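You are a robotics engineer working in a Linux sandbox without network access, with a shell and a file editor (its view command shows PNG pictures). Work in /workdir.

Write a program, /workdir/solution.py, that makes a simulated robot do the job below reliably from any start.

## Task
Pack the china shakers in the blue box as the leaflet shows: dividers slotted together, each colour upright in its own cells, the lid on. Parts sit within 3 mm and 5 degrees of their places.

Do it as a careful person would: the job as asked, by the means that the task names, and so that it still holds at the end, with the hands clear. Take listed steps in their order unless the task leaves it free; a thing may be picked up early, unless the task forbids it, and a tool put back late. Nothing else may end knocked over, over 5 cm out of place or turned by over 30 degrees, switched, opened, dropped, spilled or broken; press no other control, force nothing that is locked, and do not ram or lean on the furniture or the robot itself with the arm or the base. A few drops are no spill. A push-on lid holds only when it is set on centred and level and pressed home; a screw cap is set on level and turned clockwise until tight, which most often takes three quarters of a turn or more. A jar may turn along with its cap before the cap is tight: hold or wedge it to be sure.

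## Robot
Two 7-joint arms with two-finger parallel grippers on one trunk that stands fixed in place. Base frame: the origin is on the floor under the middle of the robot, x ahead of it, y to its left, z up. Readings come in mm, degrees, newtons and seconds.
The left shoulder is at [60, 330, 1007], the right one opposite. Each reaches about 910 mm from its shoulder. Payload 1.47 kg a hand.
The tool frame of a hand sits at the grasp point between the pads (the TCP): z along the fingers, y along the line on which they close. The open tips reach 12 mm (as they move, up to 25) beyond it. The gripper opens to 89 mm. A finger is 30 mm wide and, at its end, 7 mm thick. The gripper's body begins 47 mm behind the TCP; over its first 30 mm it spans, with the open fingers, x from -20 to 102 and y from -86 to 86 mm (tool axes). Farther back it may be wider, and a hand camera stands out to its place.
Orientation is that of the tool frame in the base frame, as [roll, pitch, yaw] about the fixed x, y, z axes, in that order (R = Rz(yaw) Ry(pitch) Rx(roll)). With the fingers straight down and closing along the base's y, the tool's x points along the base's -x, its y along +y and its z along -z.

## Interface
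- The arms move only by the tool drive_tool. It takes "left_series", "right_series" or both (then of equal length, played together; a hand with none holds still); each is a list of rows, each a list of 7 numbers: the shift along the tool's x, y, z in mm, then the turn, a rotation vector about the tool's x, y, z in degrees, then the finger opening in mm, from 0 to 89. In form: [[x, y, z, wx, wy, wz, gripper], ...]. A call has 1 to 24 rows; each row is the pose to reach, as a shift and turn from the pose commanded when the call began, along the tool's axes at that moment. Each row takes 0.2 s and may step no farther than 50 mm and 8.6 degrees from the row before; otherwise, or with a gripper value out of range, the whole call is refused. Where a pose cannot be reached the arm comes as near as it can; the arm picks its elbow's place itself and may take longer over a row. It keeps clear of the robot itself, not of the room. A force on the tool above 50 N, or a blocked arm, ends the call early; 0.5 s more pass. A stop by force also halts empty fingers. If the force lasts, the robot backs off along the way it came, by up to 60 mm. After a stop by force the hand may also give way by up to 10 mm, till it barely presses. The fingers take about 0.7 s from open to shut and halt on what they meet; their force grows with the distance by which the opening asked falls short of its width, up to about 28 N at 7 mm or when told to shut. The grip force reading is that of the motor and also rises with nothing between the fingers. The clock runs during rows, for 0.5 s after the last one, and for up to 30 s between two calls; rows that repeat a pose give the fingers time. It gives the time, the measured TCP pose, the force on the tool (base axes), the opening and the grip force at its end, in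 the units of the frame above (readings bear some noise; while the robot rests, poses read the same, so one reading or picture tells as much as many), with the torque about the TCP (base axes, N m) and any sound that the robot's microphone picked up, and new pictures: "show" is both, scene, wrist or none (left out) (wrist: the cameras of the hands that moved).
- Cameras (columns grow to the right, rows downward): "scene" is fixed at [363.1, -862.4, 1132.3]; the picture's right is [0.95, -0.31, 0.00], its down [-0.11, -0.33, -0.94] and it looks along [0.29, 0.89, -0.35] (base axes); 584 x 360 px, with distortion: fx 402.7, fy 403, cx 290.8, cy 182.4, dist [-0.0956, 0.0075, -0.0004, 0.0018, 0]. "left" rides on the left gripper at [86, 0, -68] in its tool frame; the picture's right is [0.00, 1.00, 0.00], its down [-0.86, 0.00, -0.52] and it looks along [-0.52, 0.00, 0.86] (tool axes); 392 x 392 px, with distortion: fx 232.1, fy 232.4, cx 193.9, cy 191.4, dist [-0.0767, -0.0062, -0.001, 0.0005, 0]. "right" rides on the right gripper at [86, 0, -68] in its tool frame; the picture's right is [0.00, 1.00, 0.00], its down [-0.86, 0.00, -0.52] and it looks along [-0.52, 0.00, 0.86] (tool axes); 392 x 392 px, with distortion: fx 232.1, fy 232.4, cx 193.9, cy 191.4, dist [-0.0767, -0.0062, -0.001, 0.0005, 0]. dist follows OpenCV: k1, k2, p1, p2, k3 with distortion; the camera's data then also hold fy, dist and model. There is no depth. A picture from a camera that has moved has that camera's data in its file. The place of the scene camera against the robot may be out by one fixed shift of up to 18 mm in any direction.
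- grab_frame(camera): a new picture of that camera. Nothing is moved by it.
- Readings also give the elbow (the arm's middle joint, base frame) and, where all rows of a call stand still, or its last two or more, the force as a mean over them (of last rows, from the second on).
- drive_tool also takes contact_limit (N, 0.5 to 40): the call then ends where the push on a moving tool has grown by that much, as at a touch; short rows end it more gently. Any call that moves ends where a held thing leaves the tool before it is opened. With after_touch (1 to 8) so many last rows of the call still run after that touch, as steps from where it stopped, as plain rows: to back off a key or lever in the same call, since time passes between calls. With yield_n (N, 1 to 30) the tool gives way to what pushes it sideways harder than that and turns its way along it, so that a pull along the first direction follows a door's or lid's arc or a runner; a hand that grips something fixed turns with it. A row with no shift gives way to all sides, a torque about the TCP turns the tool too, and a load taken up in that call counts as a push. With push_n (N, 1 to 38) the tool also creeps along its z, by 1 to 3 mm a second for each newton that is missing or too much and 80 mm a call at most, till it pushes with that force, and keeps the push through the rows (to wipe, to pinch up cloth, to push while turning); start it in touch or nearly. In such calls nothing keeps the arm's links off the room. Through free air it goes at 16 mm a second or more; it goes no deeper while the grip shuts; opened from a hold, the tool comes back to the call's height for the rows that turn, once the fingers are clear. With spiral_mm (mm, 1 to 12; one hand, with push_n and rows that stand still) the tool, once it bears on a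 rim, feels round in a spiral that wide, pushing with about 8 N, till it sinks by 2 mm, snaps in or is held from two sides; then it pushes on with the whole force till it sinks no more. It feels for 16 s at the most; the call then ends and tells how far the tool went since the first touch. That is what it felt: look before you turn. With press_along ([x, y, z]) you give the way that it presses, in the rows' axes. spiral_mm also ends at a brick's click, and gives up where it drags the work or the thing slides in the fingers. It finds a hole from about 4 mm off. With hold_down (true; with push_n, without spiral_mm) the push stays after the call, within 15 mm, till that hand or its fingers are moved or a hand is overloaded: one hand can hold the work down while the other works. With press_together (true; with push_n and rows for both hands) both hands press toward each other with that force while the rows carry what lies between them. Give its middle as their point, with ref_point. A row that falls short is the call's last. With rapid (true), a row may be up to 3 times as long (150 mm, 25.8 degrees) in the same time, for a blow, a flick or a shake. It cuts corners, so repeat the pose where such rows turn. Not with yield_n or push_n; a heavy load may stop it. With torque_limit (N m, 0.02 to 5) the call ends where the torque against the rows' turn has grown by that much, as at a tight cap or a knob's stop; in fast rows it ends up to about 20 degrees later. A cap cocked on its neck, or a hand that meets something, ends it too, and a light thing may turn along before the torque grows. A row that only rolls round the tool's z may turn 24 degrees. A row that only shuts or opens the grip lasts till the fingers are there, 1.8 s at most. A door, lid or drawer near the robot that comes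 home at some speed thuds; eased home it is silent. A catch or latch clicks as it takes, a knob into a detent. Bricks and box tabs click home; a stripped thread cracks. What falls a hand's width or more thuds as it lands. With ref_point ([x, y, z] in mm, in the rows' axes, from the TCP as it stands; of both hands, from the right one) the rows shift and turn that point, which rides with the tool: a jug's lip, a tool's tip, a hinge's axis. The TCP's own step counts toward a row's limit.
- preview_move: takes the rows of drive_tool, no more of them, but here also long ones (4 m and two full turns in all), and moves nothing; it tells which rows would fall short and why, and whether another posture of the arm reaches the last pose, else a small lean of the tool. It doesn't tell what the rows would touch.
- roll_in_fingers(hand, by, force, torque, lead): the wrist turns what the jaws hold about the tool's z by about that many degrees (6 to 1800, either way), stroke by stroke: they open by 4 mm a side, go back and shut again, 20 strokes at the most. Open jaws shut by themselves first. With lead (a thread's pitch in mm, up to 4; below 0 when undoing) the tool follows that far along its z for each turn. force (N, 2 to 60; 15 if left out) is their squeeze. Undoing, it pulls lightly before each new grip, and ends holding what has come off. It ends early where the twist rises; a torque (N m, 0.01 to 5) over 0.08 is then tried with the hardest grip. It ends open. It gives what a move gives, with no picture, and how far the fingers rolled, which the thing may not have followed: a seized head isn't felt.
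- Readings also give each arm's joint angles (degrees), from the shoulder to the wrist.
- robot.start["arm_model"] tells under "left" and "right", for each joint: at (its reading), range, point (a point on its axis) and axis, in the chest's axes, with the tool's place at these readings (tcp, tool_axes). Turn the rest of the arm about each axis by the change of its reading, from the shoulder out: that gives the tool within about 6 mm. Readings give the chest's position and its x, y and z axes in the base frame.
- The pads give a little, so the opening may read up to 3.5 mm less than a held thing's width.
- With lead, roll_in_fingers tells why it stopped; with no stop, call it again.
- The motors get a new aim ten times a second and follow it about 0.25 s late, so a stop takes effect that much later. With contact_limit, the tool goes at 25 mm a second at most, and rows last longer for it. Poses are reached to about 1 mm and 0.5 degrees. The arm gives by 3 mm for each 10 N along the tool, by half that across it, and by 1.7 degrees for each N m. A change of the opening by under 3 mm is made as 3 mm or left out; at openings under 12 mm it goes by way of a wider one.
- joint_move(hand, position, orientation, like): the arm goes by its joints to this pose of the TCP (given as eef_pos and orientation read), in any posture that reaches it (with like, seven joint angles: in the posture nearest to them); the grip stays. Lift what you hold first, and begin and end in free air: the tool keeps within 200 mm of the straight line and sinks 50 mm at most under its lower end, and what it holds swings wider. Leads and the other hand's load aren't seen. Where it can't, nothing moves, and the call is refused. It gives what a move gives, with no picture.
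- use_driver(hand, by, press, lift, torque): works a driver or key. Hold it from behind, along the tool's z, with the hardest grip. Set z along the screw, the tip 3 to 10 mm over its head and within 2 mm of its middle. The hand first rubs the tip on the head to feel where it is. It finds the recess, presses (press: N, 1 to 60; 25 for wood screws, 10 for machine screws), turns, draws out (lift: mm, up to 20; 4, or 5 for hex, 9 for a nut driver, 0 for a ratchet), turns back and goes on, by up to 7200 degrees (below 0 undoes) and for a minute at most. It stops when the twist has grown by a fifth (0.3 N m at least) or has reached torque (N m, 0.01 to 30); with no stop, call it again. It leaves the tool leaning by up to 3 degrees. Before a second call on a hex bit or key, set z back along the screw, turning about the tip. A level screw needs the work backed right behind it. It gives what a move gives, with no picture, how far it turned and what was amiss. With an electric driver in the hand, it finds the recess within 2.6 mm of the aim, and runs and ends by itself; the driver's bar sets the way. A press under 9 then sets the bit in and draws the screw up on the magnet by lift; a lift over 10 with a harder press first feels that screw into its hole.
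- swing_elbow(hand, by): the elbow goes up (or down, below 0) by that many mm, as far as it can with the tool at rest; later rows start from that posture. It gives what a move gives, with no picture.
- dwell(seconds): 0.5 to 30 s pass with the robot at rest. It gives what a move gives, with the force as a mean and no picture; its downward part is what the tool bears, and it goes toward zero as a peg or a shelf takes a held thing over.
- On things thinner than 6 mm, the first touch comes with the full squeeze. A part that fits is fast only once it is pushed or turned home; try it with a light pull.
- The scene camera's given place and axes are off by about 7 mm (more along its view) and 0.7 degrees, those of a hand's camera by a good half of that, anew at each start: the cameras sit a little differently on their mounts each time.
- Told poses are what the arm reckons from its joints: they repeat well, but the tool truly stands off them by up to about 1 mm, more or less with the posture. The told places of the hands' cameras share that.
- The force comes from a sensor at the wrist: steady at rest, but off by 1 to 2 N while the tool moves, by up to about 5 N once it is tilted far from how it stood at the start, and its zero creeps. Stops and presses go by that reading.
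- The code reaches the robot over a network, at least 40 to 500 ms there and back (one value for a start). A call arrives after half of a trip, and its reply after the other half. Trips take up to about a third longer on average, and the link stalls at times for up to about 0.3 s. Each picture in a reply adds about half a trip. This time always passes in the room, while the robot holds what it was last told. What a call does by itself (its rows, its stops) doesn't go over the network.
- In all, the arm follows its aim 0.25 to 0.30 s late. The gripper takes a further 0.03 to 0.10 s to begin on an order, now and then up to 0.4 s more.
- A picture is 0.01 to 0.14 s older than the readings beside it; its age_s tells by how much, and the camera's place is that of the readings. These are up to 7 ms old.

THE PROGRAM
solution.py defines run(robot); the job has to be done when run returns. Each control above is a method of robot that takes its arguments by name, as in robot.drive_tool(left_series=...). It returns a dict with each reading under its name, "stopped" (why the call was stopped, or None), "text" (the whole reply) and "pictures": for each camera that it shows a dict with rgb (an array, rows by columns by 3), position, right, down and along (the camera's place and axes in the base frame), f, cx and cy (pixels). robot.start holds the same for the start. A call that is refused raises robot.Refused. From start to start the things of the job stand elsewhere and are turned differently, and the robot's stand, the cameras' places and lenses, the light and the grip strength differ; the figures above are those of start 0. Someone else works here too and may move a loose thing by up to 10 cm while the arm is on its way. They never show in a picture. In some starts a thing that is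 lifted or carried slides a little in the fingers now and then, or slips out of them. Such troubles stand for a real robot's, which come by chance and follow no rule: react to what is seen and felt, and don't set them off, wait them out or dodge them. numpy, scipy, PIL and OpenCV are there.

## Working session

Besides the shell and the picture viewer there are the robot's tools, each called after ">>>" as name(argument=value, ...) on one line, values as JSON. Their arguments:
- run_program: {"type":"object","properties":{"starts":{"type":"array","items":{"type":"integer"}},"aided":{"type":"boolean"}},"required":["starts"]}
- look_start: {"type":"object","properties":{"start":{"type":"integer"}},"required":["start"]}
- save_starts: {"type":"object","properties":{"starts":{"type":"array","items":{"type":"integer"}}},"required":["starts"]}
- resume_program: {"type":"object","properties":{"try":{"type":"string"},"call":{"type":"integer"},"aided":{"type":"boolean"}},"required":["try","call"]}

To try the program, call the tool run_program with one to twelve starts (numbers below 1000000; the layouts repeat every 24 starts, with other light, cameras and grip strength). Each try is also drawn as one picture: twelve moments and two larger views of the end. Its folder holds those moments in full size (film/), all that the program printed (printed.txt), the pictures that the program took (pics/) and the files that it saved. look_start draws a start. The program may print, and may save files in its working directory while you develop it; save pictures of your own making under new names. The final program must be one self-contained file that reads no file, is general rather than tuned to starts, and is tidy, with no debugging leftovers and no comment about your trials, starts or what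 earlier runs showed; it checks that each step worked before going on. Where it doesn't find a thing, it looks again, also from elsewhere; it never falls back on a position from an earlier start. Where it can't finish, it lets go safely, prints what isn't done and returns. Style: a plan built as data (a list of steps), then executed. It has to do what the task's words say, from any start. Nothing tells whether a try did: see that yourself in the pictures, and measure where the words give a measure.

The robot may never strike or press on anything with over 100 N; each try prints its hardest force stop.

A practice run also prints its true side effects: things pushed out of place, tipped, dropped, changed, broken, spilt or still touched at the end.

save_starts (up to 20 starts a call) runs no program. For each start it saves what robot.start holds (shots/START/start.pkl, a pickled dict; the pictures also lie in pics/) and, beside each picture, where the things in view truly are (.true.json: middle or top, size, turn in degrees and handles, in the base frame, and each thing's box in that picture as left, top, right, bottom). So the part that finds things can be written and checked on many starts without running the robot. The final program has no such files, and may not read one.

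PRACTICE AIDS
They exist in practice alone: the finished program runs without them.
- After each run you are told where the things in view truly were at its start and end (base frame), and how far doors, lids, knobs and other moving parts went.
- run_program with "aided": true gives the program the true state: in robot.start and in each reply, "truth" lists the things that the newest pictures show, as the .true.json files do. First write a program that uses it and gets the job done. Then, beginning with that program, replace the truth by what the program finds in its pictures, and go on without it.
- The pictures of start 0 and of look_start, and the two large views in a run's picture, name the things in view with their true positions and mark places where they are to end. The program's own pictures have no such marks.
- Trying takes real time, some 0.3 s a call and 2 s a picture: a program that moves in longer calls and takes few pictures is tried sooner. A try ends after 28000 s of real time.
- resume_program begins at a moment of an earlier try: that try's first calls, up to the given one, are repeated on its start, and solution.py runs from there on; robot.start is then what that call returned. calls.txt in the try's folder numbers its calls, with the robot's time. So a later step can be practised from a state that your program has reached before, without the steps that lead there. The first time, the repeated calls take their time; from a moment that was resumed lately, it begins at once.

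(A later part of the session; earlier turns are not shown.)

```bash
cd /workdir && cat dev/p8_bench.py dev/z_debug.py
```

```text
# --------------------------------------------------------------------------
# The bench: what is where, and how the hands get about
# --------------------------------------------------------------------------

COUNTS = {'box': 1, 'leaflet': 1, 'board': 2, 'lid': 1, 'short divider': 3, 'long divider': 2, **dict.fromkeys(SHAKERS, 2)}
CRUISE = TABLE + 90


class Bench:
    def __init__(self, robot):
        self.hands = [Hand(robot, side) for side in ('left', 'right')]
        self.views = [View(hand, robot.start['pictures'][hand.side]) for hand in self.hands]
        self.table = Table(self.hands)
        for view in self.views:
            self.table.add(view)
        self.things, self.clips, self.mishaps = [], [], []
        self.active = None
        self.workers = []

    def all(self, *names):
        return [thing for thing in self.things if thing.name in names]

    def loose(self, *names):
        return [thing for thing in self.all(*names) if not thing.packed]

    @property
    def box(self):
        return self.all('box')[0]

    @property
    def standing(self):
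        """Everything that is not in a hand."""
        return [thing for thing in self.things if all(thing is not hand.load for hand in self.hands)]

    def in_box(self, thing):
        return (np.abs(apply(inv(self.box.pose), thing.middle)[:2]) < (98, 74)).all()

    def board_depth(self, points):
        """How far inside a board's edge the points lie, as seen from above."""
        depths = [(PLANK.high[0, :2] - np.abs(apply(inv(board.pose), points)[..., :2])).min(-1) for board in self.all('board')]
        return np.max(depths + [np.full(points.shape[:-1], -np.inf)], axis=0)

    def unsteady(self, shaker):
        return shaker.tilt > 7 or abs(self.board_depth(shaker.middle)) < 8

    def contents(self):
        return [thing for thing in self.standing if thing.name in HANDLING and thing is not self.box and self.in_box(thing)]

    def place_box(self, pose):
        """Note a new place of the box, and so of all that is in it."""
        motion = pose @ inv(self.box.pose)
        for thing in self.contents() + [self.box]:
            thing.pose = motion @ thing.pose

    def clearance(self, points, skip=(), most=25.0):
        """The least distance of the points from the table and the things on it."""
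        least = min(most, points[:, 2].min() - TABLE, self.table.room.depth(points).min() + 20)
        for thing in self.standing + self.clips:
            near = points[points[:, 2] < thing.middle[2] + thing.shape.radius + least]
            near = near[norm(near - thing.middle, axis=1) < thing.shape.radius + least]
            if len(near) and thing not in skip:
                least = min(least, thing.distance(near).min())
        return least

    # Getting about

    def bulk(self, hand, pose):
        points = hand.skin(pose, max(hand.gap, hand.order))
        return np.vstack([points, hand.load.at(pose @ hand.grip).skin(12)]) if hand.load else points

    def aloft(self, hand, pose):
        """The pose, raised till the hand and its load are above all the parts."""
        for _ in range(2):
            pose = hand.eased(raised(pose, max(0, CRUISE - self.bulk(hand, pose)[:, 2].min())))
        return pose

    def travel(self, hand, goal):
        """Go up, across and down to a pose."""
        self.use(hand)
        start, end = self.aloft(hand, hand.pose), self.aloft(hand, goal)
        needed = min(self.clearance(self.bulk(hand, pose), most=12) for pose in (start, end)) - 1
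        for back, rise in itertools.product((0, 60, 120), (0, 30, 80)):
            vias = [hand.eased(shift(*-polar(hand.heading(pose), back), rise) @ pose) for pose in (start, end)]
            goals = [start, *vias, end]
            across = [pose for a, b in zip(goals, goals[1:]) for pose in hand.way(a, b)]
            if all(self.clearance(self.bulk(hand, pose)) > needed for pose in across):
                goals = [pose for pose, before in zip(goals + [goal], [hand.pose] + goals) if max(apart(pose, before)) > 0.5]
                hand.move(*goals or [goal])
                return hand.raise_elbow()
        raise Trouble(f'the {hand.side} hand has no free way')

    def use(self, hand):
        """Only one arm works at a time."""
        if self.active not in (None, hand):
            self.park(self.active)
        self.active = hand

    def park(self, hand):
        self.travel(hand, hand.rest)
        self.active = None

    # Looking

    def look_at(self, hand, point, spins, distance):
        """Pictures of a point from several sides, as far as there is room for them."""
        views = []
        for spin in sorted(spins, key=lambda spin: -spin * hand.spin(hand.pose)):
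            pose = self.aloft(hand, hand.aimed(point, spin, distance))
            if hand.strain(pose) < np.inf and self.clearance(self.bulk(hand, pose)) > 15:
                self.travel(hand, pose)
                views.append(hand.look())
        return views

    def nearest_hand(self, point):
        return min(self.workers, key=lambda hand: norm(point - hand.shoulder))

    def survey(self, least_gain):
        """Look over the table till a further picture would tell little."""
        for _ in range(24):
            wanted, options = self.table.wanted(), []
            for hand in self.hands:
                field = hand.open_field()
                options += [(gain(hand, pose, field, *wanted), hand, pose) for pose in lookouts(hand, self.table)]
            options = [option for option in options if option[0] > least_gain]
            if not options:
                break
            _, hand, pose = max(options, key=lambda option: option[0] * (1 if option[1] is self.active else 0.6))
            hand.order = 0.0
            self.travel(hand, pose)
            self.views.append(hand.look())
            self.table.add(self.views[-1])

    def plan_view(self, step):
        cells = self.table.grid[self.table.top.depth(self.table.grid) > -55]
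        cells = cells[norm(cells[:, None] - self.table.shoulders, axis=2).min(1) < 1000]
        return Plan(self.views, cells.min(0)[:2], cells.max(0)[:2], step)

    def views_of(self, thing, count=8):
        views = [view for view in self.views if view.shows(thing.skin(15)).mean() > 0.3]
        return sorted(views, key=lambda view: norm(view.eye - thing.middle))[:count]

    def overlaps(self, thing):
        core = thing.middle + 0.8 * (thing.skin(10) - thing.middle)
        return any((other.distance(core) < 1).mean() > 0.3 for other in self.standing)

    def rests(self, shaker):
        """Whether it is borne by something, and not sunk into anything."""
        return abs(self.clearance(shaker.skin(5))) < 5 and self.table.top.depth(shaker.middle) > -20

    def missing(self, name):
        return COUNTS[name] - len(self.all(name))

    def confirm(self, guesses, freedom, reaches, least):
        """Fit each guess, and keep the best of those whose outline is really there."""
        found = []
        for thing in guesses:
            views = self.views_of(thing)
            if views and not self.overlaps(thing):
                fit({thing: freedom}, views, self.standing, reaches)
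                share, count = support(thing, views, self.standing)
                share *= count / (count + 20)
                if thing.name in SHAKERS:
                    share *= min(1.0, filling(thing, views, self.standing) / 0.7) * self.rests(thing)
                found.append(((share - least) * thing.shape.radius, thing))
        for merit, thing in sorted(found, key=lambda pair: -pair[0]):
            if merit > 0 and self.missing(thing.name) and not self.overlaps(thing):
                self.things.append(thing)

    def calibrate(self):
        """Look at the box from three sides with each hand, and find from that how the cameras sit."""
        close = []
        for hand in sorted(self.hands, key=lambda hand: hand is not self.active):
            hand.order = 0.0
            close += self.look_at(hand, self.box.middle, (-100, 0, 100), 270)
        self.views += close
        views = [view for view in self.views if view.gap > 88 or norm(view.eye - self.box.middle) < 450 or view in close]
        self.box.pose = raised(self.box.pose, TABLE - self.box.pose[2, 3])
        fit({self.box: doubt((20, 20, 0.01), (0.1, 0.1, 10))}, views, (), (12, 8, 5, 3, 2), self.hands)
        LOG('calib', np.array([10 * support(self.box, [view])[0] for view in close]), *[np.r_[h.offset, h.fix[:3, 3], turn_of(h.fix)] for h in self.hands])
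        if any(share < 0.45 and count > 40 for share, count in (support(self.box, [view]) for view in close)):
            raise Trouble('the pictures of the box do not agree')
        self.workers = [hand for hand in self.hands if sum(view.hand is hand for view in close) > 1]

    def find_closed_box(self, box):
        """With the lid on it, the box shows little more than its foot."""
        self.confirm([Thing('lid', raised(box.pose, height)) for height in (LEDGE, RIM)], LOOSE, (10, 6, 3, 2), 0.55)
        if self.all('lid'):
            self.things.append(box.at(box.pose))

    def find_large_things(self):
        plan = self.plan_view(4.0)
        self.confirm(box_guesses(plan), ON_TABLE, (10, 6, 3, 2), 0.25)
        self.confirm(leaflet_guesses(plan), LOOSE, (10, 6, 3, 2), 0.45)
        self.confirm(board_guesses(plan), ON_TABLE, (8, 4, 2), 0.3)
        self.confirm(lid_guesses(plan), LOOSE, (10, 6, 3, 2), 0.45)
        for board in self.all('board'):
            self.table.bears(board)

    def find_parts(self, steps):
        seats = [Thing(step.part, self.box.pose @ step.place) for step in steps]
        self.confirm([seat for seat in seats if seat.name in DIVIDERS], LOOSE, (4, 3, 2), 0.55)
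        plan = self.plan_view(2.0)
        self.confirm([guess for name in DIVIDERS if self.missing(name) for guess in divider_guesses(plan, name)], LEVEL, (3, 2), 0.45)
        plan = self.plan_view(4.0)
        points = np.stack([plan.points(height) for height in LAYERS], 2)
        free = self.table.top.depth(points) > -55
        for thing in self.standing:
            near = norm(points - thing.middle, axis=-1) < thing.shape.radius + 5
            free[near] &= thing.distance(points[near]) > (0 if thing.name == 'board' else 4)
        guesses = [guess for name in SHAKERS if self.missing(name) for guess in shaker_guesses(plan, name, free)]
        self.confirm(guesses + [seat for seat in seats if seat.name in SHAKERS], LOOSE, (6, 4, 3, 2), 0.5)
        for thing in self.standing:
            if thing.name in SHAKERS and not thing.packed:
                self.refine(thing, self.views_of(thing))

    def refine(self, thing, views):
        """Fit a loose part anew; a shaker that nearly stands upright does so exactly."""
        fit({thing: LOOSE}, views, self.standing, (3, 2))
        if thing.name in SHAKERS:
            axis = UP if thing.tilt < 7 else thing.pose[:3, 2]
            thing.pose = shift(*thing.middle) @ turn(z=bearing(axis)) @ turn(y=angle_between(UP, axis)) @ shift(*-thing.shape.middle)
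            if thing.tilt < 7:
                fit({thing: LEVEL}, views, self.standing, (2,))

    def face_box(self, before):
        """The box looks the same from both sides: its front is where it was, or else towards the robot."""
        back = self.box.pose[:3, 3] if before is None else before[:3, 1]
        self.box.pose = self.box.pose @ turn(z=180 * (self.box.pose[:2, 1] @ back[:2] < 0))

    def take_stock(self, begun):
        """Find everything anew, also in the places of the steps begun.  What is missing is looked for from further places."""
        if self.things:
            self.views = []
            self.table.renew()
        old_box = self.box if self.all('box') else None
        kept = [thing for thing in self.things if thing.packed]
        for least_gain in (22, 9, 3):
            self.survey(least_gain)
            self.things = []
            if any(step.part == 'lid' for step in begun):
                self.find_closed_box(old_box)
            self.find_large_things()
            if not self.all('box'):
                continue
            if not self.workers:
                self.calibrate()
                self.things = []
                self.find_large_things()
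            self.face_box(old_box and old_box.pose)
            for thing in kept:
                thing.pose = self.box.pose @ inv(old_box.pose) @ thing.pose
            self.things += kept
            old_box = self.box
            self.find_parts(begun)
            LOG('stock', least_gain, len(self.views), {name: self.missing(name) for name in COUNTS if self.missing(name)}, self.hands[0].reply['t'])
            if not any(map(self.missing, COUNTS)):
                break
        if not self.all('box'):
            self.things = kept + [old_box] * bool(old_box)
            raise Trouble('the box is not to be seen')
        self.clips = self.clips or [Thing('clips', thing.pose, Blocks([slab(thing.shape.high[0, 0], 5, 0, 14)]))
                                    for thing in self.all(*DIVIDERS)]

    def find_box(self, hand):
        """Find the box near where it was."""
        before = self.box.pose
        for spins in ((hand.spin(hand.pose),), (-70, 70)):
            views = self.look_at(hand, self.box.middle, spins, 330)
            guesses = box_guesses(Plan(views, before[:2, 3] - 260, before[:2, 3] + 260, 4.0)) if views else []
            for box in guesses:
                loads = [hand.load] * bool(hand.load)
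                fit({box: ON_TABLE}, views, loads, (10, 6, 3, 2))
                share, count = support(box, views[-1:], loads)
                LOG('find_box', xyyaw(box.pose), share, count)
                if share > 0.5 and count > 60:
                    self.place_box(box.pose @ turn(z=180 * (box.pose[:3, 1] @ before[:3, 1] < 0)))
                    return
        raise Trouble('the box is no longer where it was')

    def measure_box(self, views):
        """Correct the box's place by close pictures; tells whether it is still there."""
        box = self.box.at(self.box.pose)
        others = [box] + [thing for thing in self.things if thing is not self.box]
        fit({box: doubt((5, 5, 1), (0.15, 0.15, 3))}, views, others, (8, 5, 3, 2))
        share, count = support(box, views, others)
        LOG('measure_box', xyyaw(box.pose) - xyyaw(self.box.pose), round(share, 2), count, TRUTH(box), view=views[-1])
        if share < 0.5 or count < 30:
            return False
        self.place_box(box.pose)
        return True


import pickle, time, traceback
np.set_printoptions(precision=1, suppress=True, linewidth=250)
DBG = dict(out=open('dbg.txt', 'w'), snaps=[], count=0, truth=[], bench=None, t0=time.process_time())
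def xyyaw(T): return np.r_[T[:3, 3], bearing(T[:3, 0])]
def LOG(*a, view=None):
    b = DBG['bench']
    tag = ''
    if view is not None:
        tag = f'#{len(DBG["snaps"])} '
        h = view.hand
        DBG['snaps'].append(dict(label=' '.join(map(str, a[:2])), pic=view.number, side=h.side, fix=h.fix, offset=h.offset, gap=view.gap, shade=h.table_shade,
                                 things=[(t.name, t.pose, bool(t.packed), t is h.load) for t in b.things], truth=view.truth))
    print(tag + ' '.join(' '.join(str(x).split()).replace('[ ', '[').replace(' ]', ']') for x in a), file=DBG['out'], flush=True)
def TRUTH(part):
    c = [t for t in DBG['truth'] or [] if t['name'].startswith(part.name) and ('box' not in t['name']) or part.name == 'box' and 'box' in t['name']]
    if not c: return ''
    t = min(c, key=lambda t: norm(np.array(t['centre']) - part.middle))
    return f"true{np.array(t['centre']) - part.middle} t{t.get('tilt')}" + (f" y{(t['yaw'] - xyyaw(part.pose)[3] + 90) % 180 - 90:.1f}" if part.name not in SHAKERS else '')
_view = View.__init__
def _init(self, hand, picture):
    _view(self, hand, picture); self.number = DBG['count']; self.truth = DBG['truth']
View.__init__ = _init
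_bench = Bench.__init__
def _binit(self, robot):
    DBG['bench'] = self; _bench(self, robot)
Bench.__init__ = _binit
class _Robot:
    def __init__(s, r): s.r = r; s.start = r.start; s.Refused = r.Refused
    def __getattr__(s, n):
        f = getattr(s.r, n)
        def call(**k):
            r = f(**k)
            if n == 'grab_frame': DBG['count'] += 1; DBG['truth'] = r.get('truth')
            for l in r.get('text', '').split('\n'):
                if 'sound' in l.lower() or 'heard' in l.lower(): LOG('SOUND', l[:200])
            return r
        return call
_run = run
def run(robot):
    try:
        _run(_Robot(robot))
    except BaseException:
        LOG(traceback.format_exc()); print(traceback.format_exc()[-400:])
    LOG('cpu', round(time.process_time() - DBG['t0']))
    pickle.dump(DBG['snaps'], open('snaps.pkl', 'wb'))
def PLACE(part):
    T = DBG['truth'] or []
    c = [t for t in T if t['name'].startswith(part.name) and 'box' not in t['name']]
    b = [t for t in T if t['name'] == 'blue shaker box']
    if not c or not b: return ''
    t = min(c, key=lambda t: norm(np.array(t['centre']) - part.middle))
    p = apply(inv(shift(*b[0]['centre']) @ turn(z=b[0]['yaw'])), t['centre'])
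    odd = {'long divider': (0, .5), 'short divider': (0, 0)}.get(part.name, (.5, 0))
    return f"TRUE{np.r_[p[:2] - (np.round(p[:2] / 49 - odd) + odd) * 49, p[2] + 19 - part.shape.middle[2]]} t{t.get('tilt')}"
```

```bash
cd /workdir && cat dev/p9_moves.py dev/p3_hand.py
```

```text
# --------------------------------------------------------------------------
# Choosing grasps and places
# --------------------------------------------------------------------------

# A way to hold a part: the tool's pose in the part's frame, the part's width there, and the opening to come with.
Grasp = namedtuple('Grasp', 'pose width opening cost')

# How a kind of part is handled: its grasps; the turns that leave it as it is; by how many degrees the fingers may
# be off when they shut, and the point along them about which it then tips; how freely a picture may shift it
# between them; how far it goes down into its place; the force that presses it home; and how near it has to come.
Handling = namedtuple('Handling', 'grasps turns give pivot play depth press tolerance')

# A part to be taken by a hand, with the tool's pose in the part's frame as it stands, and where it is to go.
Move = namedtuple('Move', 'cost hand part grasp turn goal')
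NO_MOVE = Move(np.inf, *[None] * 5)


def pinch(point, lean, depth, width, room, cost=0.0):
    """The fingers reach `depth` beyond the point, leaning about the line on which they shut."""
    pose = shift(*point) @ turn(y=lean) @ FINGERS_DOWN @ shift(z=depth - tip_depth(width))
    return Grasp(pose, width, width + 2 * room, cost)


def head_grasps(shape):
    deep = [(lean, 13 - abs(lean) / 6, 0) for lean in range(-24, 25, 6)]
    shallow = [(lean, 8 - abs(lean) / 15, 1.5) for lean in range(-60, 61, 6)]
    return [pinch((0, 0, 56), lean, depth, 2 * shape.width_at(shape.band), 7, cost) for lean, depth, cost in deep + shallow]


def body_grasps(shape):
    return [pinch((0, 0, height), lean, 7, 2 * shape.width_at(height - 4), 8, abs(height - 24) / 8)
            for height in (22, 30) for lean in range(-115, 116, 5) if abs(lean) > 25]


def divider_grasps(along):
    return [pinch((x, 0, 26), lean, 12 - abs(lean) / 3, 3, 5.5, abs(x - along[0]) / 6) for x in along for lean in range(-24, 25, 8)]


def tab_grasps():
    grasps = [pinch((0, 0, LID_TOP + 10), lean, 7 - abs(lean) / 4, 12, 8) for lean in range(-24, 25, 8)]
    return [grasp._replace(pose=turn(z=90) @ grasp.pose) for grasp in grasps]


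def wall_grasps():
    """Grasps of the box's collar, each at the middle of a cell."""
    walls = [(x, 75.5, 0) for x in (-24.5, 24.5, -73.5, 73.5)] + [(y, 99.5, 90) for y in (0, -49, 49)]
    grasps = [(pinch((along, out, RIM - 6), lean, 8 - abs(lean) / 4, 3, 5.5, abs(along) / 30), yaw)
              for along, out, yaw in walls for lean in (-12, 0, 12)]
    return [grasp._replace(pose=turn(z=yaw) @ grasp.pose @ turn(z=side)) for grasp, yaw in grasps for side in HALVES]


ROUND, HALVES = range(0, 360, 15), (0, 180)
HANDLING = {'long divider': Handling(divider_grasps((6, -6)), HALVES, 8, 37, 0.8, RIM - FLOOR, 12, 3),
            'short divider': Handling(divider_grasps((0,)), HALVES, 8, 37, 0.8, RIM - FLOOR, 15, 3),
            'lid': Handling(tab_grasps(), HALVES, 12, PINCH, 1, RIM - LEDGE, 38, 2),
            'box': Handling(wall_grasps(), HALVES, 0, PINCH, 0, 0, 0, 0),
            **{name: Handling(head_grasps(shape), ROUND, 0, PINCH, 0.05, RIM - FLOOR, 0, 2.3) for name, shape in SHAKERS.items()}}


def easiest(bench, hand, poses, costs, gap, skip, lift=0.0, bound=np.inf):
    """The cost and index of the tool pose that is easiest to reach, also `lift` higher, and has most room."""
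    poses = np.array(poses)
    costs = costs + np.maximum(hand.strain(poses), hand.strain(raised(poses, lift)))
    for mishap in bench.mishaps:
        costs = costs + 6 * (np.abs(poses - mishap)[:, :3] < (0.3, 0.3, 0.3, 15)).all((1, 2))
    best = bound, None
    for k in np.argsort(costs)[:60]:
        if costs[k] >= best[0]:
            break
        room = min(bench.clearance(hand.skin(raised(poses[k], height), gap), skip, 8) for height in (0, 12))
        cost = costs[k] + (8 - room) ** 2 / 12 if room > 1 else np.inf
        if cost < best[0]:
            best = cost, k
    return best if best[1] is not None else (np.inf, None)


def best_pick(bench, hand, part, grasp, bound=np.inf):
    """The cost of taking the part so, and the turn about its z with which to do it."""
    handling = HANDLING[part.name]
    options = list(itertools.product(handling.turns, range(0, handling.give + 1, 2)))
    poses = [hand.leant(part.pose @ turn(z=angle) @ grasp.pose, give, handling.pivot) for angle, give in options]
    skip = [part] + [clips for clips in bench.clips if part.name in DIVIDERS]
    cost, k = easiest(bench, hand, poses, np.array(options)[:, 1] / 2 + grasp.cost, grasp.opening, skip, 0, bound)
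    return cost, None if k is None else options[k][0]


def release_gap(width):
    return max(width + 8, 14)


def best_seat(bench, hand, part, grasp, place, bound=np.inf):
    """The cost of putting the part in its place with this grasp, and its pose there in the box's frame."""
    handling = HANDLING[part.name]
    seats = [place @ turn(z=angle) for angle in handling.turns]
    poses = [bench.box.pose @ seat @ grasp.pose for seat in seats]
    cost, k = easiest(bench, hand, poses, 0.0, release_gap(grasp.width), [part], handling.depth + 3, bound)
    return cost, None if k is None else seats[k]


def packing_move(bench, parts, place):
    """The easiest way to bring one of the parts straight to its place."""
    best = NO_MOVE
    for part, hand in itertools.product(parts, bench.workers):
        extra = part.tilt / 10 + (hand is not bench.active) + norm(part.middle - hand.shoulder) / 50
        for grasp in sorted(HANDLING[part.name].grasps, key=lambda grasp: grasp.pose[2, 2]):
            put, seat = best_seat(bench, hand, part, grasp, place, best.cost - extra)
            if seat is not None:
                take, angle = best_pick(bench, hand, part, grasp, best.cost - extra - put)
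                if angle is not None:
                    best = Move(extra + put + take, hand, part, grasp, angle, seat)
    return best


def free_spots(bench, part, keep_out, room):
    """Level places with so much room around them, and their costs: the less room, the more."""
    spots = bench.table.grid[::2, ::2].reshape(-1, 3)
    spots = spots[bench.table.top.depth(spots) > 40 + room / 2]
    inside = bench.board_depth(spots)
    spots[inside > 0, 2] = TABLE + BOARD
    others = [thing for thing in bench.standing + bench.clips + keep_out if thing is not part and thing.name != 'board']
    free = np.min([thing.distance(spots + 12 * UP) for thing in others], axis=0)
    chosen = (np.abs(inside) > 0.7 * room) & (free > room) & (norm((spots - bench.box.middle)[:, :2], axis=1) > 90)
    return spots[chosen], np.maximum(70 - free[chosen], 0) / 15


def best_set_down(bench, hand, part, grasp, poses, costs, bound=np.inf):
    """The cost of setting the part down in the easiest of these poses, and that pose."""
    cost, k = easiest(bench, hand, poses @ grasp.pose, costs, release_gap(grasp.width), [part], 15, bound)
    return cost, None if k is None else poses[k]


def spot_poses(bench, part, spots, costs, tilts):
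    """Poses of a shaker resting at the spots, with these tilts and any yaw."""
    ways = [turn(z=yaw) @ turn(y=tilt) @ shift(*-part.shape.middle) for tilt in tilts for yaw in ROUND]
    ways = np.array([raised(way, -apply(way, part.shape.skin(5))[:, 2].min()) for way in ways])
    poses = np.array([shift(*spot) @ ways for spot in spots]).reshape(-1, 4, 4)
    return poses, np.add.outer(costs, np.repeat(np.abs(np.subtract(tilts, tilts[0])) / 3, len(ROUND))).ravel()


def standing_move(bench, part, spots, costs):
    """The easiest way to stand a shaker upright at one of the spots."""
    best = NO_MOVE
    poses, costs = spot_poses(bench, part, spots, costs, (0, -9, 9))
    grasps = HANDLING[part.name].grasps + body_grasps(part.shape) * bool(part.tilt > 25)
    for hand, grasp in itertools.product(bench.workers if len(poses) else (), grasps):
        least = (costs + hand.strain(poses @ grasp.pose)).min()
        take, angle = best_pick(bench, hand, part, grasp, best.cost - least) if least < best.cost else (np.inf, None)
        if angle is not None:
            put, goal = best_set_down(bench, hand, part, grasp, poses, costs, best.cost - take)
            if goal is not None:
                best = Move(take + put, hand, part, grasp, angle, goal)
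    return best


def laying_move(bench, part, keep_out):
    """A way to lay a shaker down elsewhere, so that it can be stood up from there."""
    spots, costs = free_spots(bench, part, keep_out, 45)
    costs = costs + np.abs(norm(spots[:, None] - bench.table.shoulders, axis=2) - 620).min(1) / 30
    order = np.argsort(costs)[:8]
    bench.things.remove(part)
    try:
        for spot, heading in itertools.product(spots[order], range(0, 360, 45)):
            lying = part.at(shift(*spot) @ turn(z=heading) @ turn(y=95) @ shift(*-part.shape.middle))
            lying.pose = raised(lying.pose, spot[2] - lying.skin(5)[:, 2].min())
            goals = np.array([lying.pose @ turn(z=angle) for angle in HALVES])
            best = NO_MOVE
            for hand, grasp in itertools.product(bench.workers, body_grasps(part.shape)):
                put, goal = best_set_down(bench, hand, part, grasp, goals, 0.0, best.cost)
                take, angle = best_pick(bench, hand, part, grasp, best.cost - put) if goal is not None else (np.inf, None)
                if angle is not None:
                    best = Move(take + put, hand, part, grasp, angle, goal)
            if best.hand and standing_move(bench, lying, spot[None], np.zeros(1)).hand:
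                return best
    finally:
        bench.things.append(part)
    return NO_MOVE


def relay_move(bench, part, keep_out=()):
    """A way to get a shaker upright, at a free spot from where it can be packed."""
    packers = [hand for hand in bench.workers if norm((bench.box.middle - hand.shoulder)[:2]) < 715]
    spots, costs = free_spots(bench, part, list(keep_out), 35)
    reach = np.min([norm((spots - hand.shoulder)[:, :2], axis=1) for hand in packers or bench.workers], axis=0)
    costs = costs + np.maximum(reach - 690, 0) / 15 + norm(spots - part.middle, axis=1) / 150
    move = standing_move(bench, part, spots, costs)
    return move if move.hand or part.tilt < 25 else laying_move(bench, part, list(keep_out))


def takers(bench, part):
    """Each hand and grasp with which the part can be reached, and the strain of that."""
    handling = HANDLING[part.name]
    options = list(itertools.product(handling.turns, (0, handling.give)))
    return [(hand, grasp.pose, min(hand.strain(hand.leant(part.pose @ turn(z=angle) @ grasp.pose, give)) for angle, give in options))
            for hand in bench.workers for grasp in handling.grasps]


def awkwardness(bench, poses, steps):
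    """How hard it is for the arms to do the steps with the box in each of these poses."""
    total = np.zeros(len(poses))
    for name, place in steps:
        handling, parts = HANDLING[name], bench.loose(name)
        if name in SHAKERS:
            hand = bench.nearest_hand(np.mean([part.middle for part in bench.loose(*SHAKERS) or [bench.box]], axis=0))
            total += (np.maximum(norm((poses @ place)[:, :2, 3] - hand.shoulder[:2], axis=1) - 740, 0) / 45) ** 3
            continue
        worst = np.zeros(len(poses))
        for part in parts:
            ways = [strain + hand.strain(raised(poses @ place @ turn(z=angle) @ grasp, handling.depth + 3))
                    for hand, grasp, strain in takers(bench, part) if strain < np.inf for angle in handling.turns]
            worst = np.maximum(worst, np.min(ways or [np.zeros(len(poses))], axis=0))
        total += worst
    return total


def box_way(bench, steps, stuck):
    """The poses by which to slide the box to a better place, if it pays, and the shakers that are in the way."""
    box = bench.box
    changes = np.array(list(itertools.product(range(-160, 161, 16), range(-160, 161, 16), range(-48, 49, 12))))

    def moved(change):
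        return shift(*change[:2]) @ box.pose @ turn(z=change[2])

    def gaps(pose):
        return np.array([box.at(pose).distance(points).min() for points in skins] + [bench.table.top.depth(apply(pose, feet)).min() + 25])

    costs = awkwardness(bench, np.array([moved(change) for change in changes]), steps)
    costs += 4 * changes.any(1) + norm(changes[:, :2], axis=1) / 16 + np.abs(changes[:, 2]) / 12
    others = [thing for thing in bench.standing if thing is not box and thing not in bench.contents()]
    skins = [points[points[:, 2] < points[:, 2].min() + RIM] for points in (thing.skin(10) for thing in others)]
    feet = corners(BOX.low.min(0), BOX.high.max(0))
    needed = np.array([10 if thing.name in SHAKERS else 0 for thing in others] + [0])
    needed = np.maximum(needed, np.minimum(gaps(box.pose) - 1, 8))
    best = np.inf, [], []
    for k in np.argsort(costs)[:1500]:
        if costs[k] >= best[0]:
            break
        if not changes[k].any():
            return [], []
        blocked = np.zeros(len(needed), bool)
        for part in (1, 0.5, 0.75, 0.25, 0):
            blocked |= gaps(moved(part * changes[k])) < needed
            in_way = [thing for thing, hit in zip(others, blocked) if hit]
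            cost = costs[k] + sum((2 + 3 * (thing.tilt < 25)) if thing.name in SHAKERS and thing not in stuck else np.inf
                                  for thing in in_way)
            if blocked[-1] or cost >= best[0]:
                break
        else:
            count = int(np.abs(changes[k]).max() / 3)
            best = cost, [moved(changes[k] * part) for part in np.linspace(0, 1, count + 1)], in_way
    return best[1:]


def sliding_move(bench, way):
    """The easiest way to take the box by its collar and lead it along the way."""
    best = NO_MOVE
    for hand, grasp in itertools.product(bench.workers, HANDLING['box'].grasps):
        take, angle = best_pick(bench, hand, bench.box, grasp, best.cost)
        if angle is not None:
            poses = np.array(way) @ turn(z=angle) @ grasp.pose
            cost = take + hand.strain(poses).max() + (hand is not bench.active)
            if cost < best.cost and all(bench.clearance(hand.skin(pose, 3), [bench.box] + bench.contents()) > 2 for pose in poses[::5]):
                best = Move(cost, hand, bench.box, grasp, angle, way[-1])
    return best


# --------------------------------------------------------------------------
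# The hands
# --------------------------------------------------------------------------

FINGERS_DOWN = turn(x=180)
PINCH, WRIST_BEHIND, WRIST_OFFSET, ARM_SPAN = 18.0, 247.0, 76.0, 641.0
MAX_SPIN, MAX_LEAN, MAX_INWARD = 155.0, 61.0, 48.0


def tool_pose(position, yaw, lean=(0, 0)):
    """Fingers down, camera towards `yaw`, then tipped so that they point towards `lean` (x, y degrees)."""
    return shift(*position) @ turn(lean[1], -lean[0]) @ turn(z=yaw) @ FINGERS_DOWN


def lean_of(pose):
    x, y, _ = turn_of(tipping(-pose[:3, 2]))
    return np.array([-y, x])


def yaw_of(poses):
    return np.degrees(np.arctan2(poses[..., 1, 0] + poses[..., 0, 1], poses[..., 0, 0] - poses[..., 1, 1]))


def drawn_up(pose, distance):
    """The tool's pose farther up, but not moved along the line on which the fingers shut."""
    across = pose[:3, 1]
    return shift(*distance * unit(UP - across * across[2])) @ pose


def tip_depth(gap):
    """How far the finger tips reach beyond the TCP."""
    return np.sqrt(55.0 ** 2 - (gap / 2 - 9) ** 2) - 30


def gripper_parts(gap):
    """The gripper as six-sided bodies in the tool frame: fingers and housing first, then the rest."""
    def body(low, high):
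        return np.array([(level[0][i], level[1][j], level[2]) for i in (0, 1) for j in (0, 1) for level in (low, high)], float)
    g, tip = gap / 2, tip_depth(gap)
    finger = [corners((-15, g, tip - 10), (15, g + 7, tip)),
              corners((-15, g, tip - 46), (15, g + 14, tip - 10)),
              body(((-14, 14), (g + 1, g + 17), tip - 42), ((-14, 14), (min(g + 1, 30), g + 53 - g / 6), tip - 72)),
              corners((-10, 45, tip - 90), (10, g + 53 - g / 6, tip - 72))]
    housing = body(((-21, 31), (-54, 54), -47), ((-38, 38), (-52, 52), -155))
    return finger + [part * (1, -1, 1) for part in finger] + [housing], [
        corners((72, -16, -103), (112, 16, -66)), corners((-57, -20, -123), (-30, 20, -83)),
        body(((70, 90), (-6, 6), -90), ((30, 50), (-6, 6), -130)), corners((-40, -50, -290), (40, 50, -155))]


@functools.lru_cache(None)
def gripper_skin(gap):
    near, rest = gripper_parts(gap)
    return np.vstack([hull_points(part, 6 if part[:, 2].max() > -30 else 16) for part in near + rest])


class Hand:
    """One arm with its gripper and camera."""

    def __init__(self, robot, side):
        self.robot, self.side = robot, side
        start = robot.start
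        chest = frame(np.array(start['chest axes']).T, start['chest position'])
        self.shoulder = apply(chest, start['arm_model'][side]['point'][0])
        self.sense = np.sign(start['arm_model'][side]['axis'][0][2])
        self.bias, self.offset, self.fix = np.zeros(3), np.zeros(3), np.eye(4)
        self.read(start)
        self.order = min(self.gap, 89.0)
        self.lens = Lens(start['pictures'][side])
        self.table_shade = GREY - (0, 0.07, 0)
        self.load = self.grip = self.first_grip = self.origin = None

    def read(self, reply):
        side = self.side
        axes = Rotation.from_euler('xyz', reply[side + '_orientation'], degrees=True).as_matrix()
        self.told = frame(axes, reply[side + '_eef_pos'] + self.bias)
        self.gap = reply[side + '_finger_gap']
        self.force = np.array(reply[side + '_ft_force'])
        self.joints = reply[side + '_joint angles']
        self.elbow = np.array(reply[side + '_elbow'])
        self.reply = reply

    @property
    def pose(self):
        return shift(*self.offset) @ self.told

    # The camera

    def open_field(self):
        """Where the gripper does not block the camera's picture."""
        field = np.ones(self.lens.size, np.uint8)

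        def paint(body, value):
            pixels = self.lens.project(apply(inv(MOUNT @ self.fix), hull_points(body, 8)))
            cv2.fillConvexPoly(field, cv2.convexHull(pixels[pixels[:, 0] > -999].round().astype(np.int32)), value)

        for part in gripper_parts(np.clip(self.gap, 0, 89))[0]:
            paint(part, 0)
        field = cv2.erode(field, np.ones((9, 9), np.uint8), borderValue=0)
        if self.gap > 2:
            paint(corners((-88, -3.2, 12), (-28, 3.2, 12.1)), 1)
        return field.astype(np.float32)

    def nudge(self, change):
        """Correct the camera's place on its mount, and the arm's place in the room."""
        self.fix = self.fix @ shift(*change[:3]) @ turn(*change[3:6])
        self.offset = self.offset + change[6:]

    def look(self):
        """Take a picture; from then on the tool's place is reckoned as the camera's is."""
        view = View(self, self.robot.grab_frame(camera=self.side)['pictures'][self.side])
        told = view.told @ inv(MOUNT)
        self.bias, self.told = self.bias + told[:3, 3] - self.told[:3, 3], told
        if self.load:
            self.load.pose = self.pose @ self.grip
        return view

    # Reach

    def over(self, heading, distance, height, spin=0.0, lean=0.0):
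        """A pose given from the shoulder, the fingers leaning away from it."""
        position = np.r_[self.shoulder[:2] + polar(heading, distance), TABLE + height]
        return tool_pose(position, heading + spin, polar(heading, lean))

    @property
    def rest(self):
        return self.over(12 * np.sign(self.shoulder[1]), 350, 310)

    def heading(self, poses):
        return bearing(poses[..., :3, 3] - self.shoulder)

    def wrist(self, poses):
        """Where the wrist's centre is with the arm as little stretched as it can be."""
        axis = poses[..., :3, 2]
        back = poses[..., :3, 3] - WRIST_BEHIND * axis
        home = self.shoulder - back
        return back + WRIST_OFFSET * unit(home - axis * (home * axis).sum(-1, keepdims=True))

    def slack(self, poses):
        """Millimetres of reach to spare."""
        return ARM_SPAN - norm(self.wrist(poses) - self.shoulder, axis=-1)

    def spin(self, poses):
        """The tool's yaw against the arm's own direction: about what the last joint has to turn."""
        return wrap(yaw_of(poses) - self.heading(poses))

    def strain(self, poses):
        """How awkward the poses are for the arm; endless where it cannot take them."""
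        slack, spin = self.slack(poses), np.abs(self.spin(poses))
        lean = np.degrees(np.arccos(np.clip(-poses[..., 2, 2], -1, 1)))
        cost = (lean / 15) ** 2 + (spin / 110) ** 4 + np.maximum(12 - slack, 0) / 4
        own_side = -np.sign(self.shoulder[1]) * self.heading(poses) < MAX_INWARD
        return np.where(own_side & (slack > -5) & (slack < ARM_SPAN - 230) & (spin < MAX_SPIN) & (lean < MAX_LEAN), cost, np.inf)

    def leant(self, pose, angle, pivot=PINCH):
        """The pose with the fingers turned away from the shoulder, about a point so far along them."""
        return about(apply(pose, pivot * UP), turn(*polar(self.heading(pose) - 90, angle))) @ pose

    def eased(self, pose, pivot=PINCH):
        """The pose, leant as far as it takes to reach it."""
        poses = (self.leant(pose, angle, pivot) for angle in np.arange(0, 50, 0.5))
        return next((leant for leant in poses if self.slack(leant) > -4), pose)

    def aimed(self, point, spin, distance):
        """A pose from which the camera sees the point."""
        heading = bearing(point - self.shoulder)
        sight = apply(MOUNT, distance * unit(np.array([0, -0.2, 1])))
        for lean, back in [(lean, 0) for lean in range(12, 41, 4)] + [(40, back) for back in range(20, 400, 20)]:
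            pose = tool_pose((0, 0, 0), heading + spin, polar(heading, lean))
            pose = shift(*-polar(heading, back)) @ shift(*point - apply(pose, sight)) @ pose
            if self.slack(pose) > 10:
                break
        return pose

    def skin(self, pose, gap):
        """Points all over the gripper and the wrist."""
        ball = unit(hull_points(corners((-1, -1, -1), (1, 1, 1)), 1))
        return np.vstack([apply(pose, gripper_skin(round(gap))), self.wrist(pose) + 60 * ball])

    # Moving

    def way(self, start, goal, step=48.0):
        """Poses along a straight line, turning the way that the last joint allows."""
        ends = [np.r_[pose[:3, 3], lean_of(pose), self.spin(pose) + self.heading(pose)] for pose in (start, goal)]
        change = ends[1] - ends[0]
        if abs(wrap(change[5])) < 20:
            change[5] = wrap(change[5])
        count = int(np.ceil(max(norm(change[:3]) / step, norm(change[3:]) / min(8, step / 2), 1)))
        states = ends[0] + np.outer(np.arange(1, count + 1) / count, change)
        return [tool_pose(state[:3], state[5], state[3:5]) for state in states]

    def route(self, goals, step=48.0):
        """Poses by way of the goals, with a halt at each so that no corner is cut."""
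        return [pose for a, b in zip([self.pose, *goals], goals) for pose in self.way(a, b, step) + [b]]

    def rows(self, start, poses):
        steps = [inv(start) @ pose for pose in poses]
        return [[float(value) for value in (*step[:3, 3], *turn_of(step), self.order)] for step in steps]

    def drive(self, poses, **options):
        """Play the poses; tells why the arm was stopped, if it was."""
        start = self.pose
        while poses:
            count = min(len(poses), 24)
            while count > 1 and max(apart(start, pose)[1] for pose in poses[:count]) > 165:
                count -= 1
            self.read(self.robot.drive_tool(**{self.side + '_series': self.rows(start, poses[:count])}, **options))
            if self.reply['stopped']:
                return self.reply['stopped']
            start, poses = poses[count - 1], poses[count:]
            if poses and (apart(start, self.pose)[0] > 10 or apart(start, self.pose)[1] > 5):
                return 'fell short'
        return None

    def move(self, *goals, step=48.0, **options):
        """Go by way of the goals, and check the arrival."""
        stopped = self.drive(self.route(goals, step), **options)
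        if not stopped and apart(self.pose, goals[-1])[0] > 3:
            stopped = self.drive(self.route(goals[-1:], step), **options)
        distance, angle = apart(self.pose, goals[-1])
        if stopped or distance > 6 or angle > 3:
            raise Trouble(f'the {self.side} hand did not arrive ({stopped or f"{distance:.0f} mm, {angle:.0f} degrees off"})')

    def open_to(self, gap):
        self.order = float(gap)
        self.drive([self.pose])

    def raise_elbow(self):
        """Swing the elbow back up if it has wandered to the side."""
        aside = (self.elbow - self.shoulder)[:2] @ polar(self.heading(self.pose) + 90)
        if abs(aside) > 70:
            before = self.pose, np.round(self.joints), self.elbow
            self.read(self.robot.swing_elbow(hand=self.side, by=100))
            LOG('elbow', round(aside), round((self.elbow - self.shoulder)[:2] @ polar(self.heading(self.pose) + 90)), before[1], np.round(self.joints), self.elbow - before[2], np.array(apart(before[0], self.pose)))

    def repose(self, goal):
        """Go to a pose by the joints, into the plain elbow-up posture."""
        like = [self.sense * self.heading(goal), 10, 0, 95, 0, 75, -self.sense * self.spin(goal)]
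        angles = Rotation.from_matrix(goal[:3, :3]).as_euler('xyz', degrees=True)
        try:
            self.read(self.robot.joint_move(hand=self.side, position=goal[:3, 3].tolist(), orientation=angles.tolist(),
                                            like=[float(angle) for angle in like]))
        except self.robot.Refused:
            LOG('repose refused')
            self.move(goal)
```

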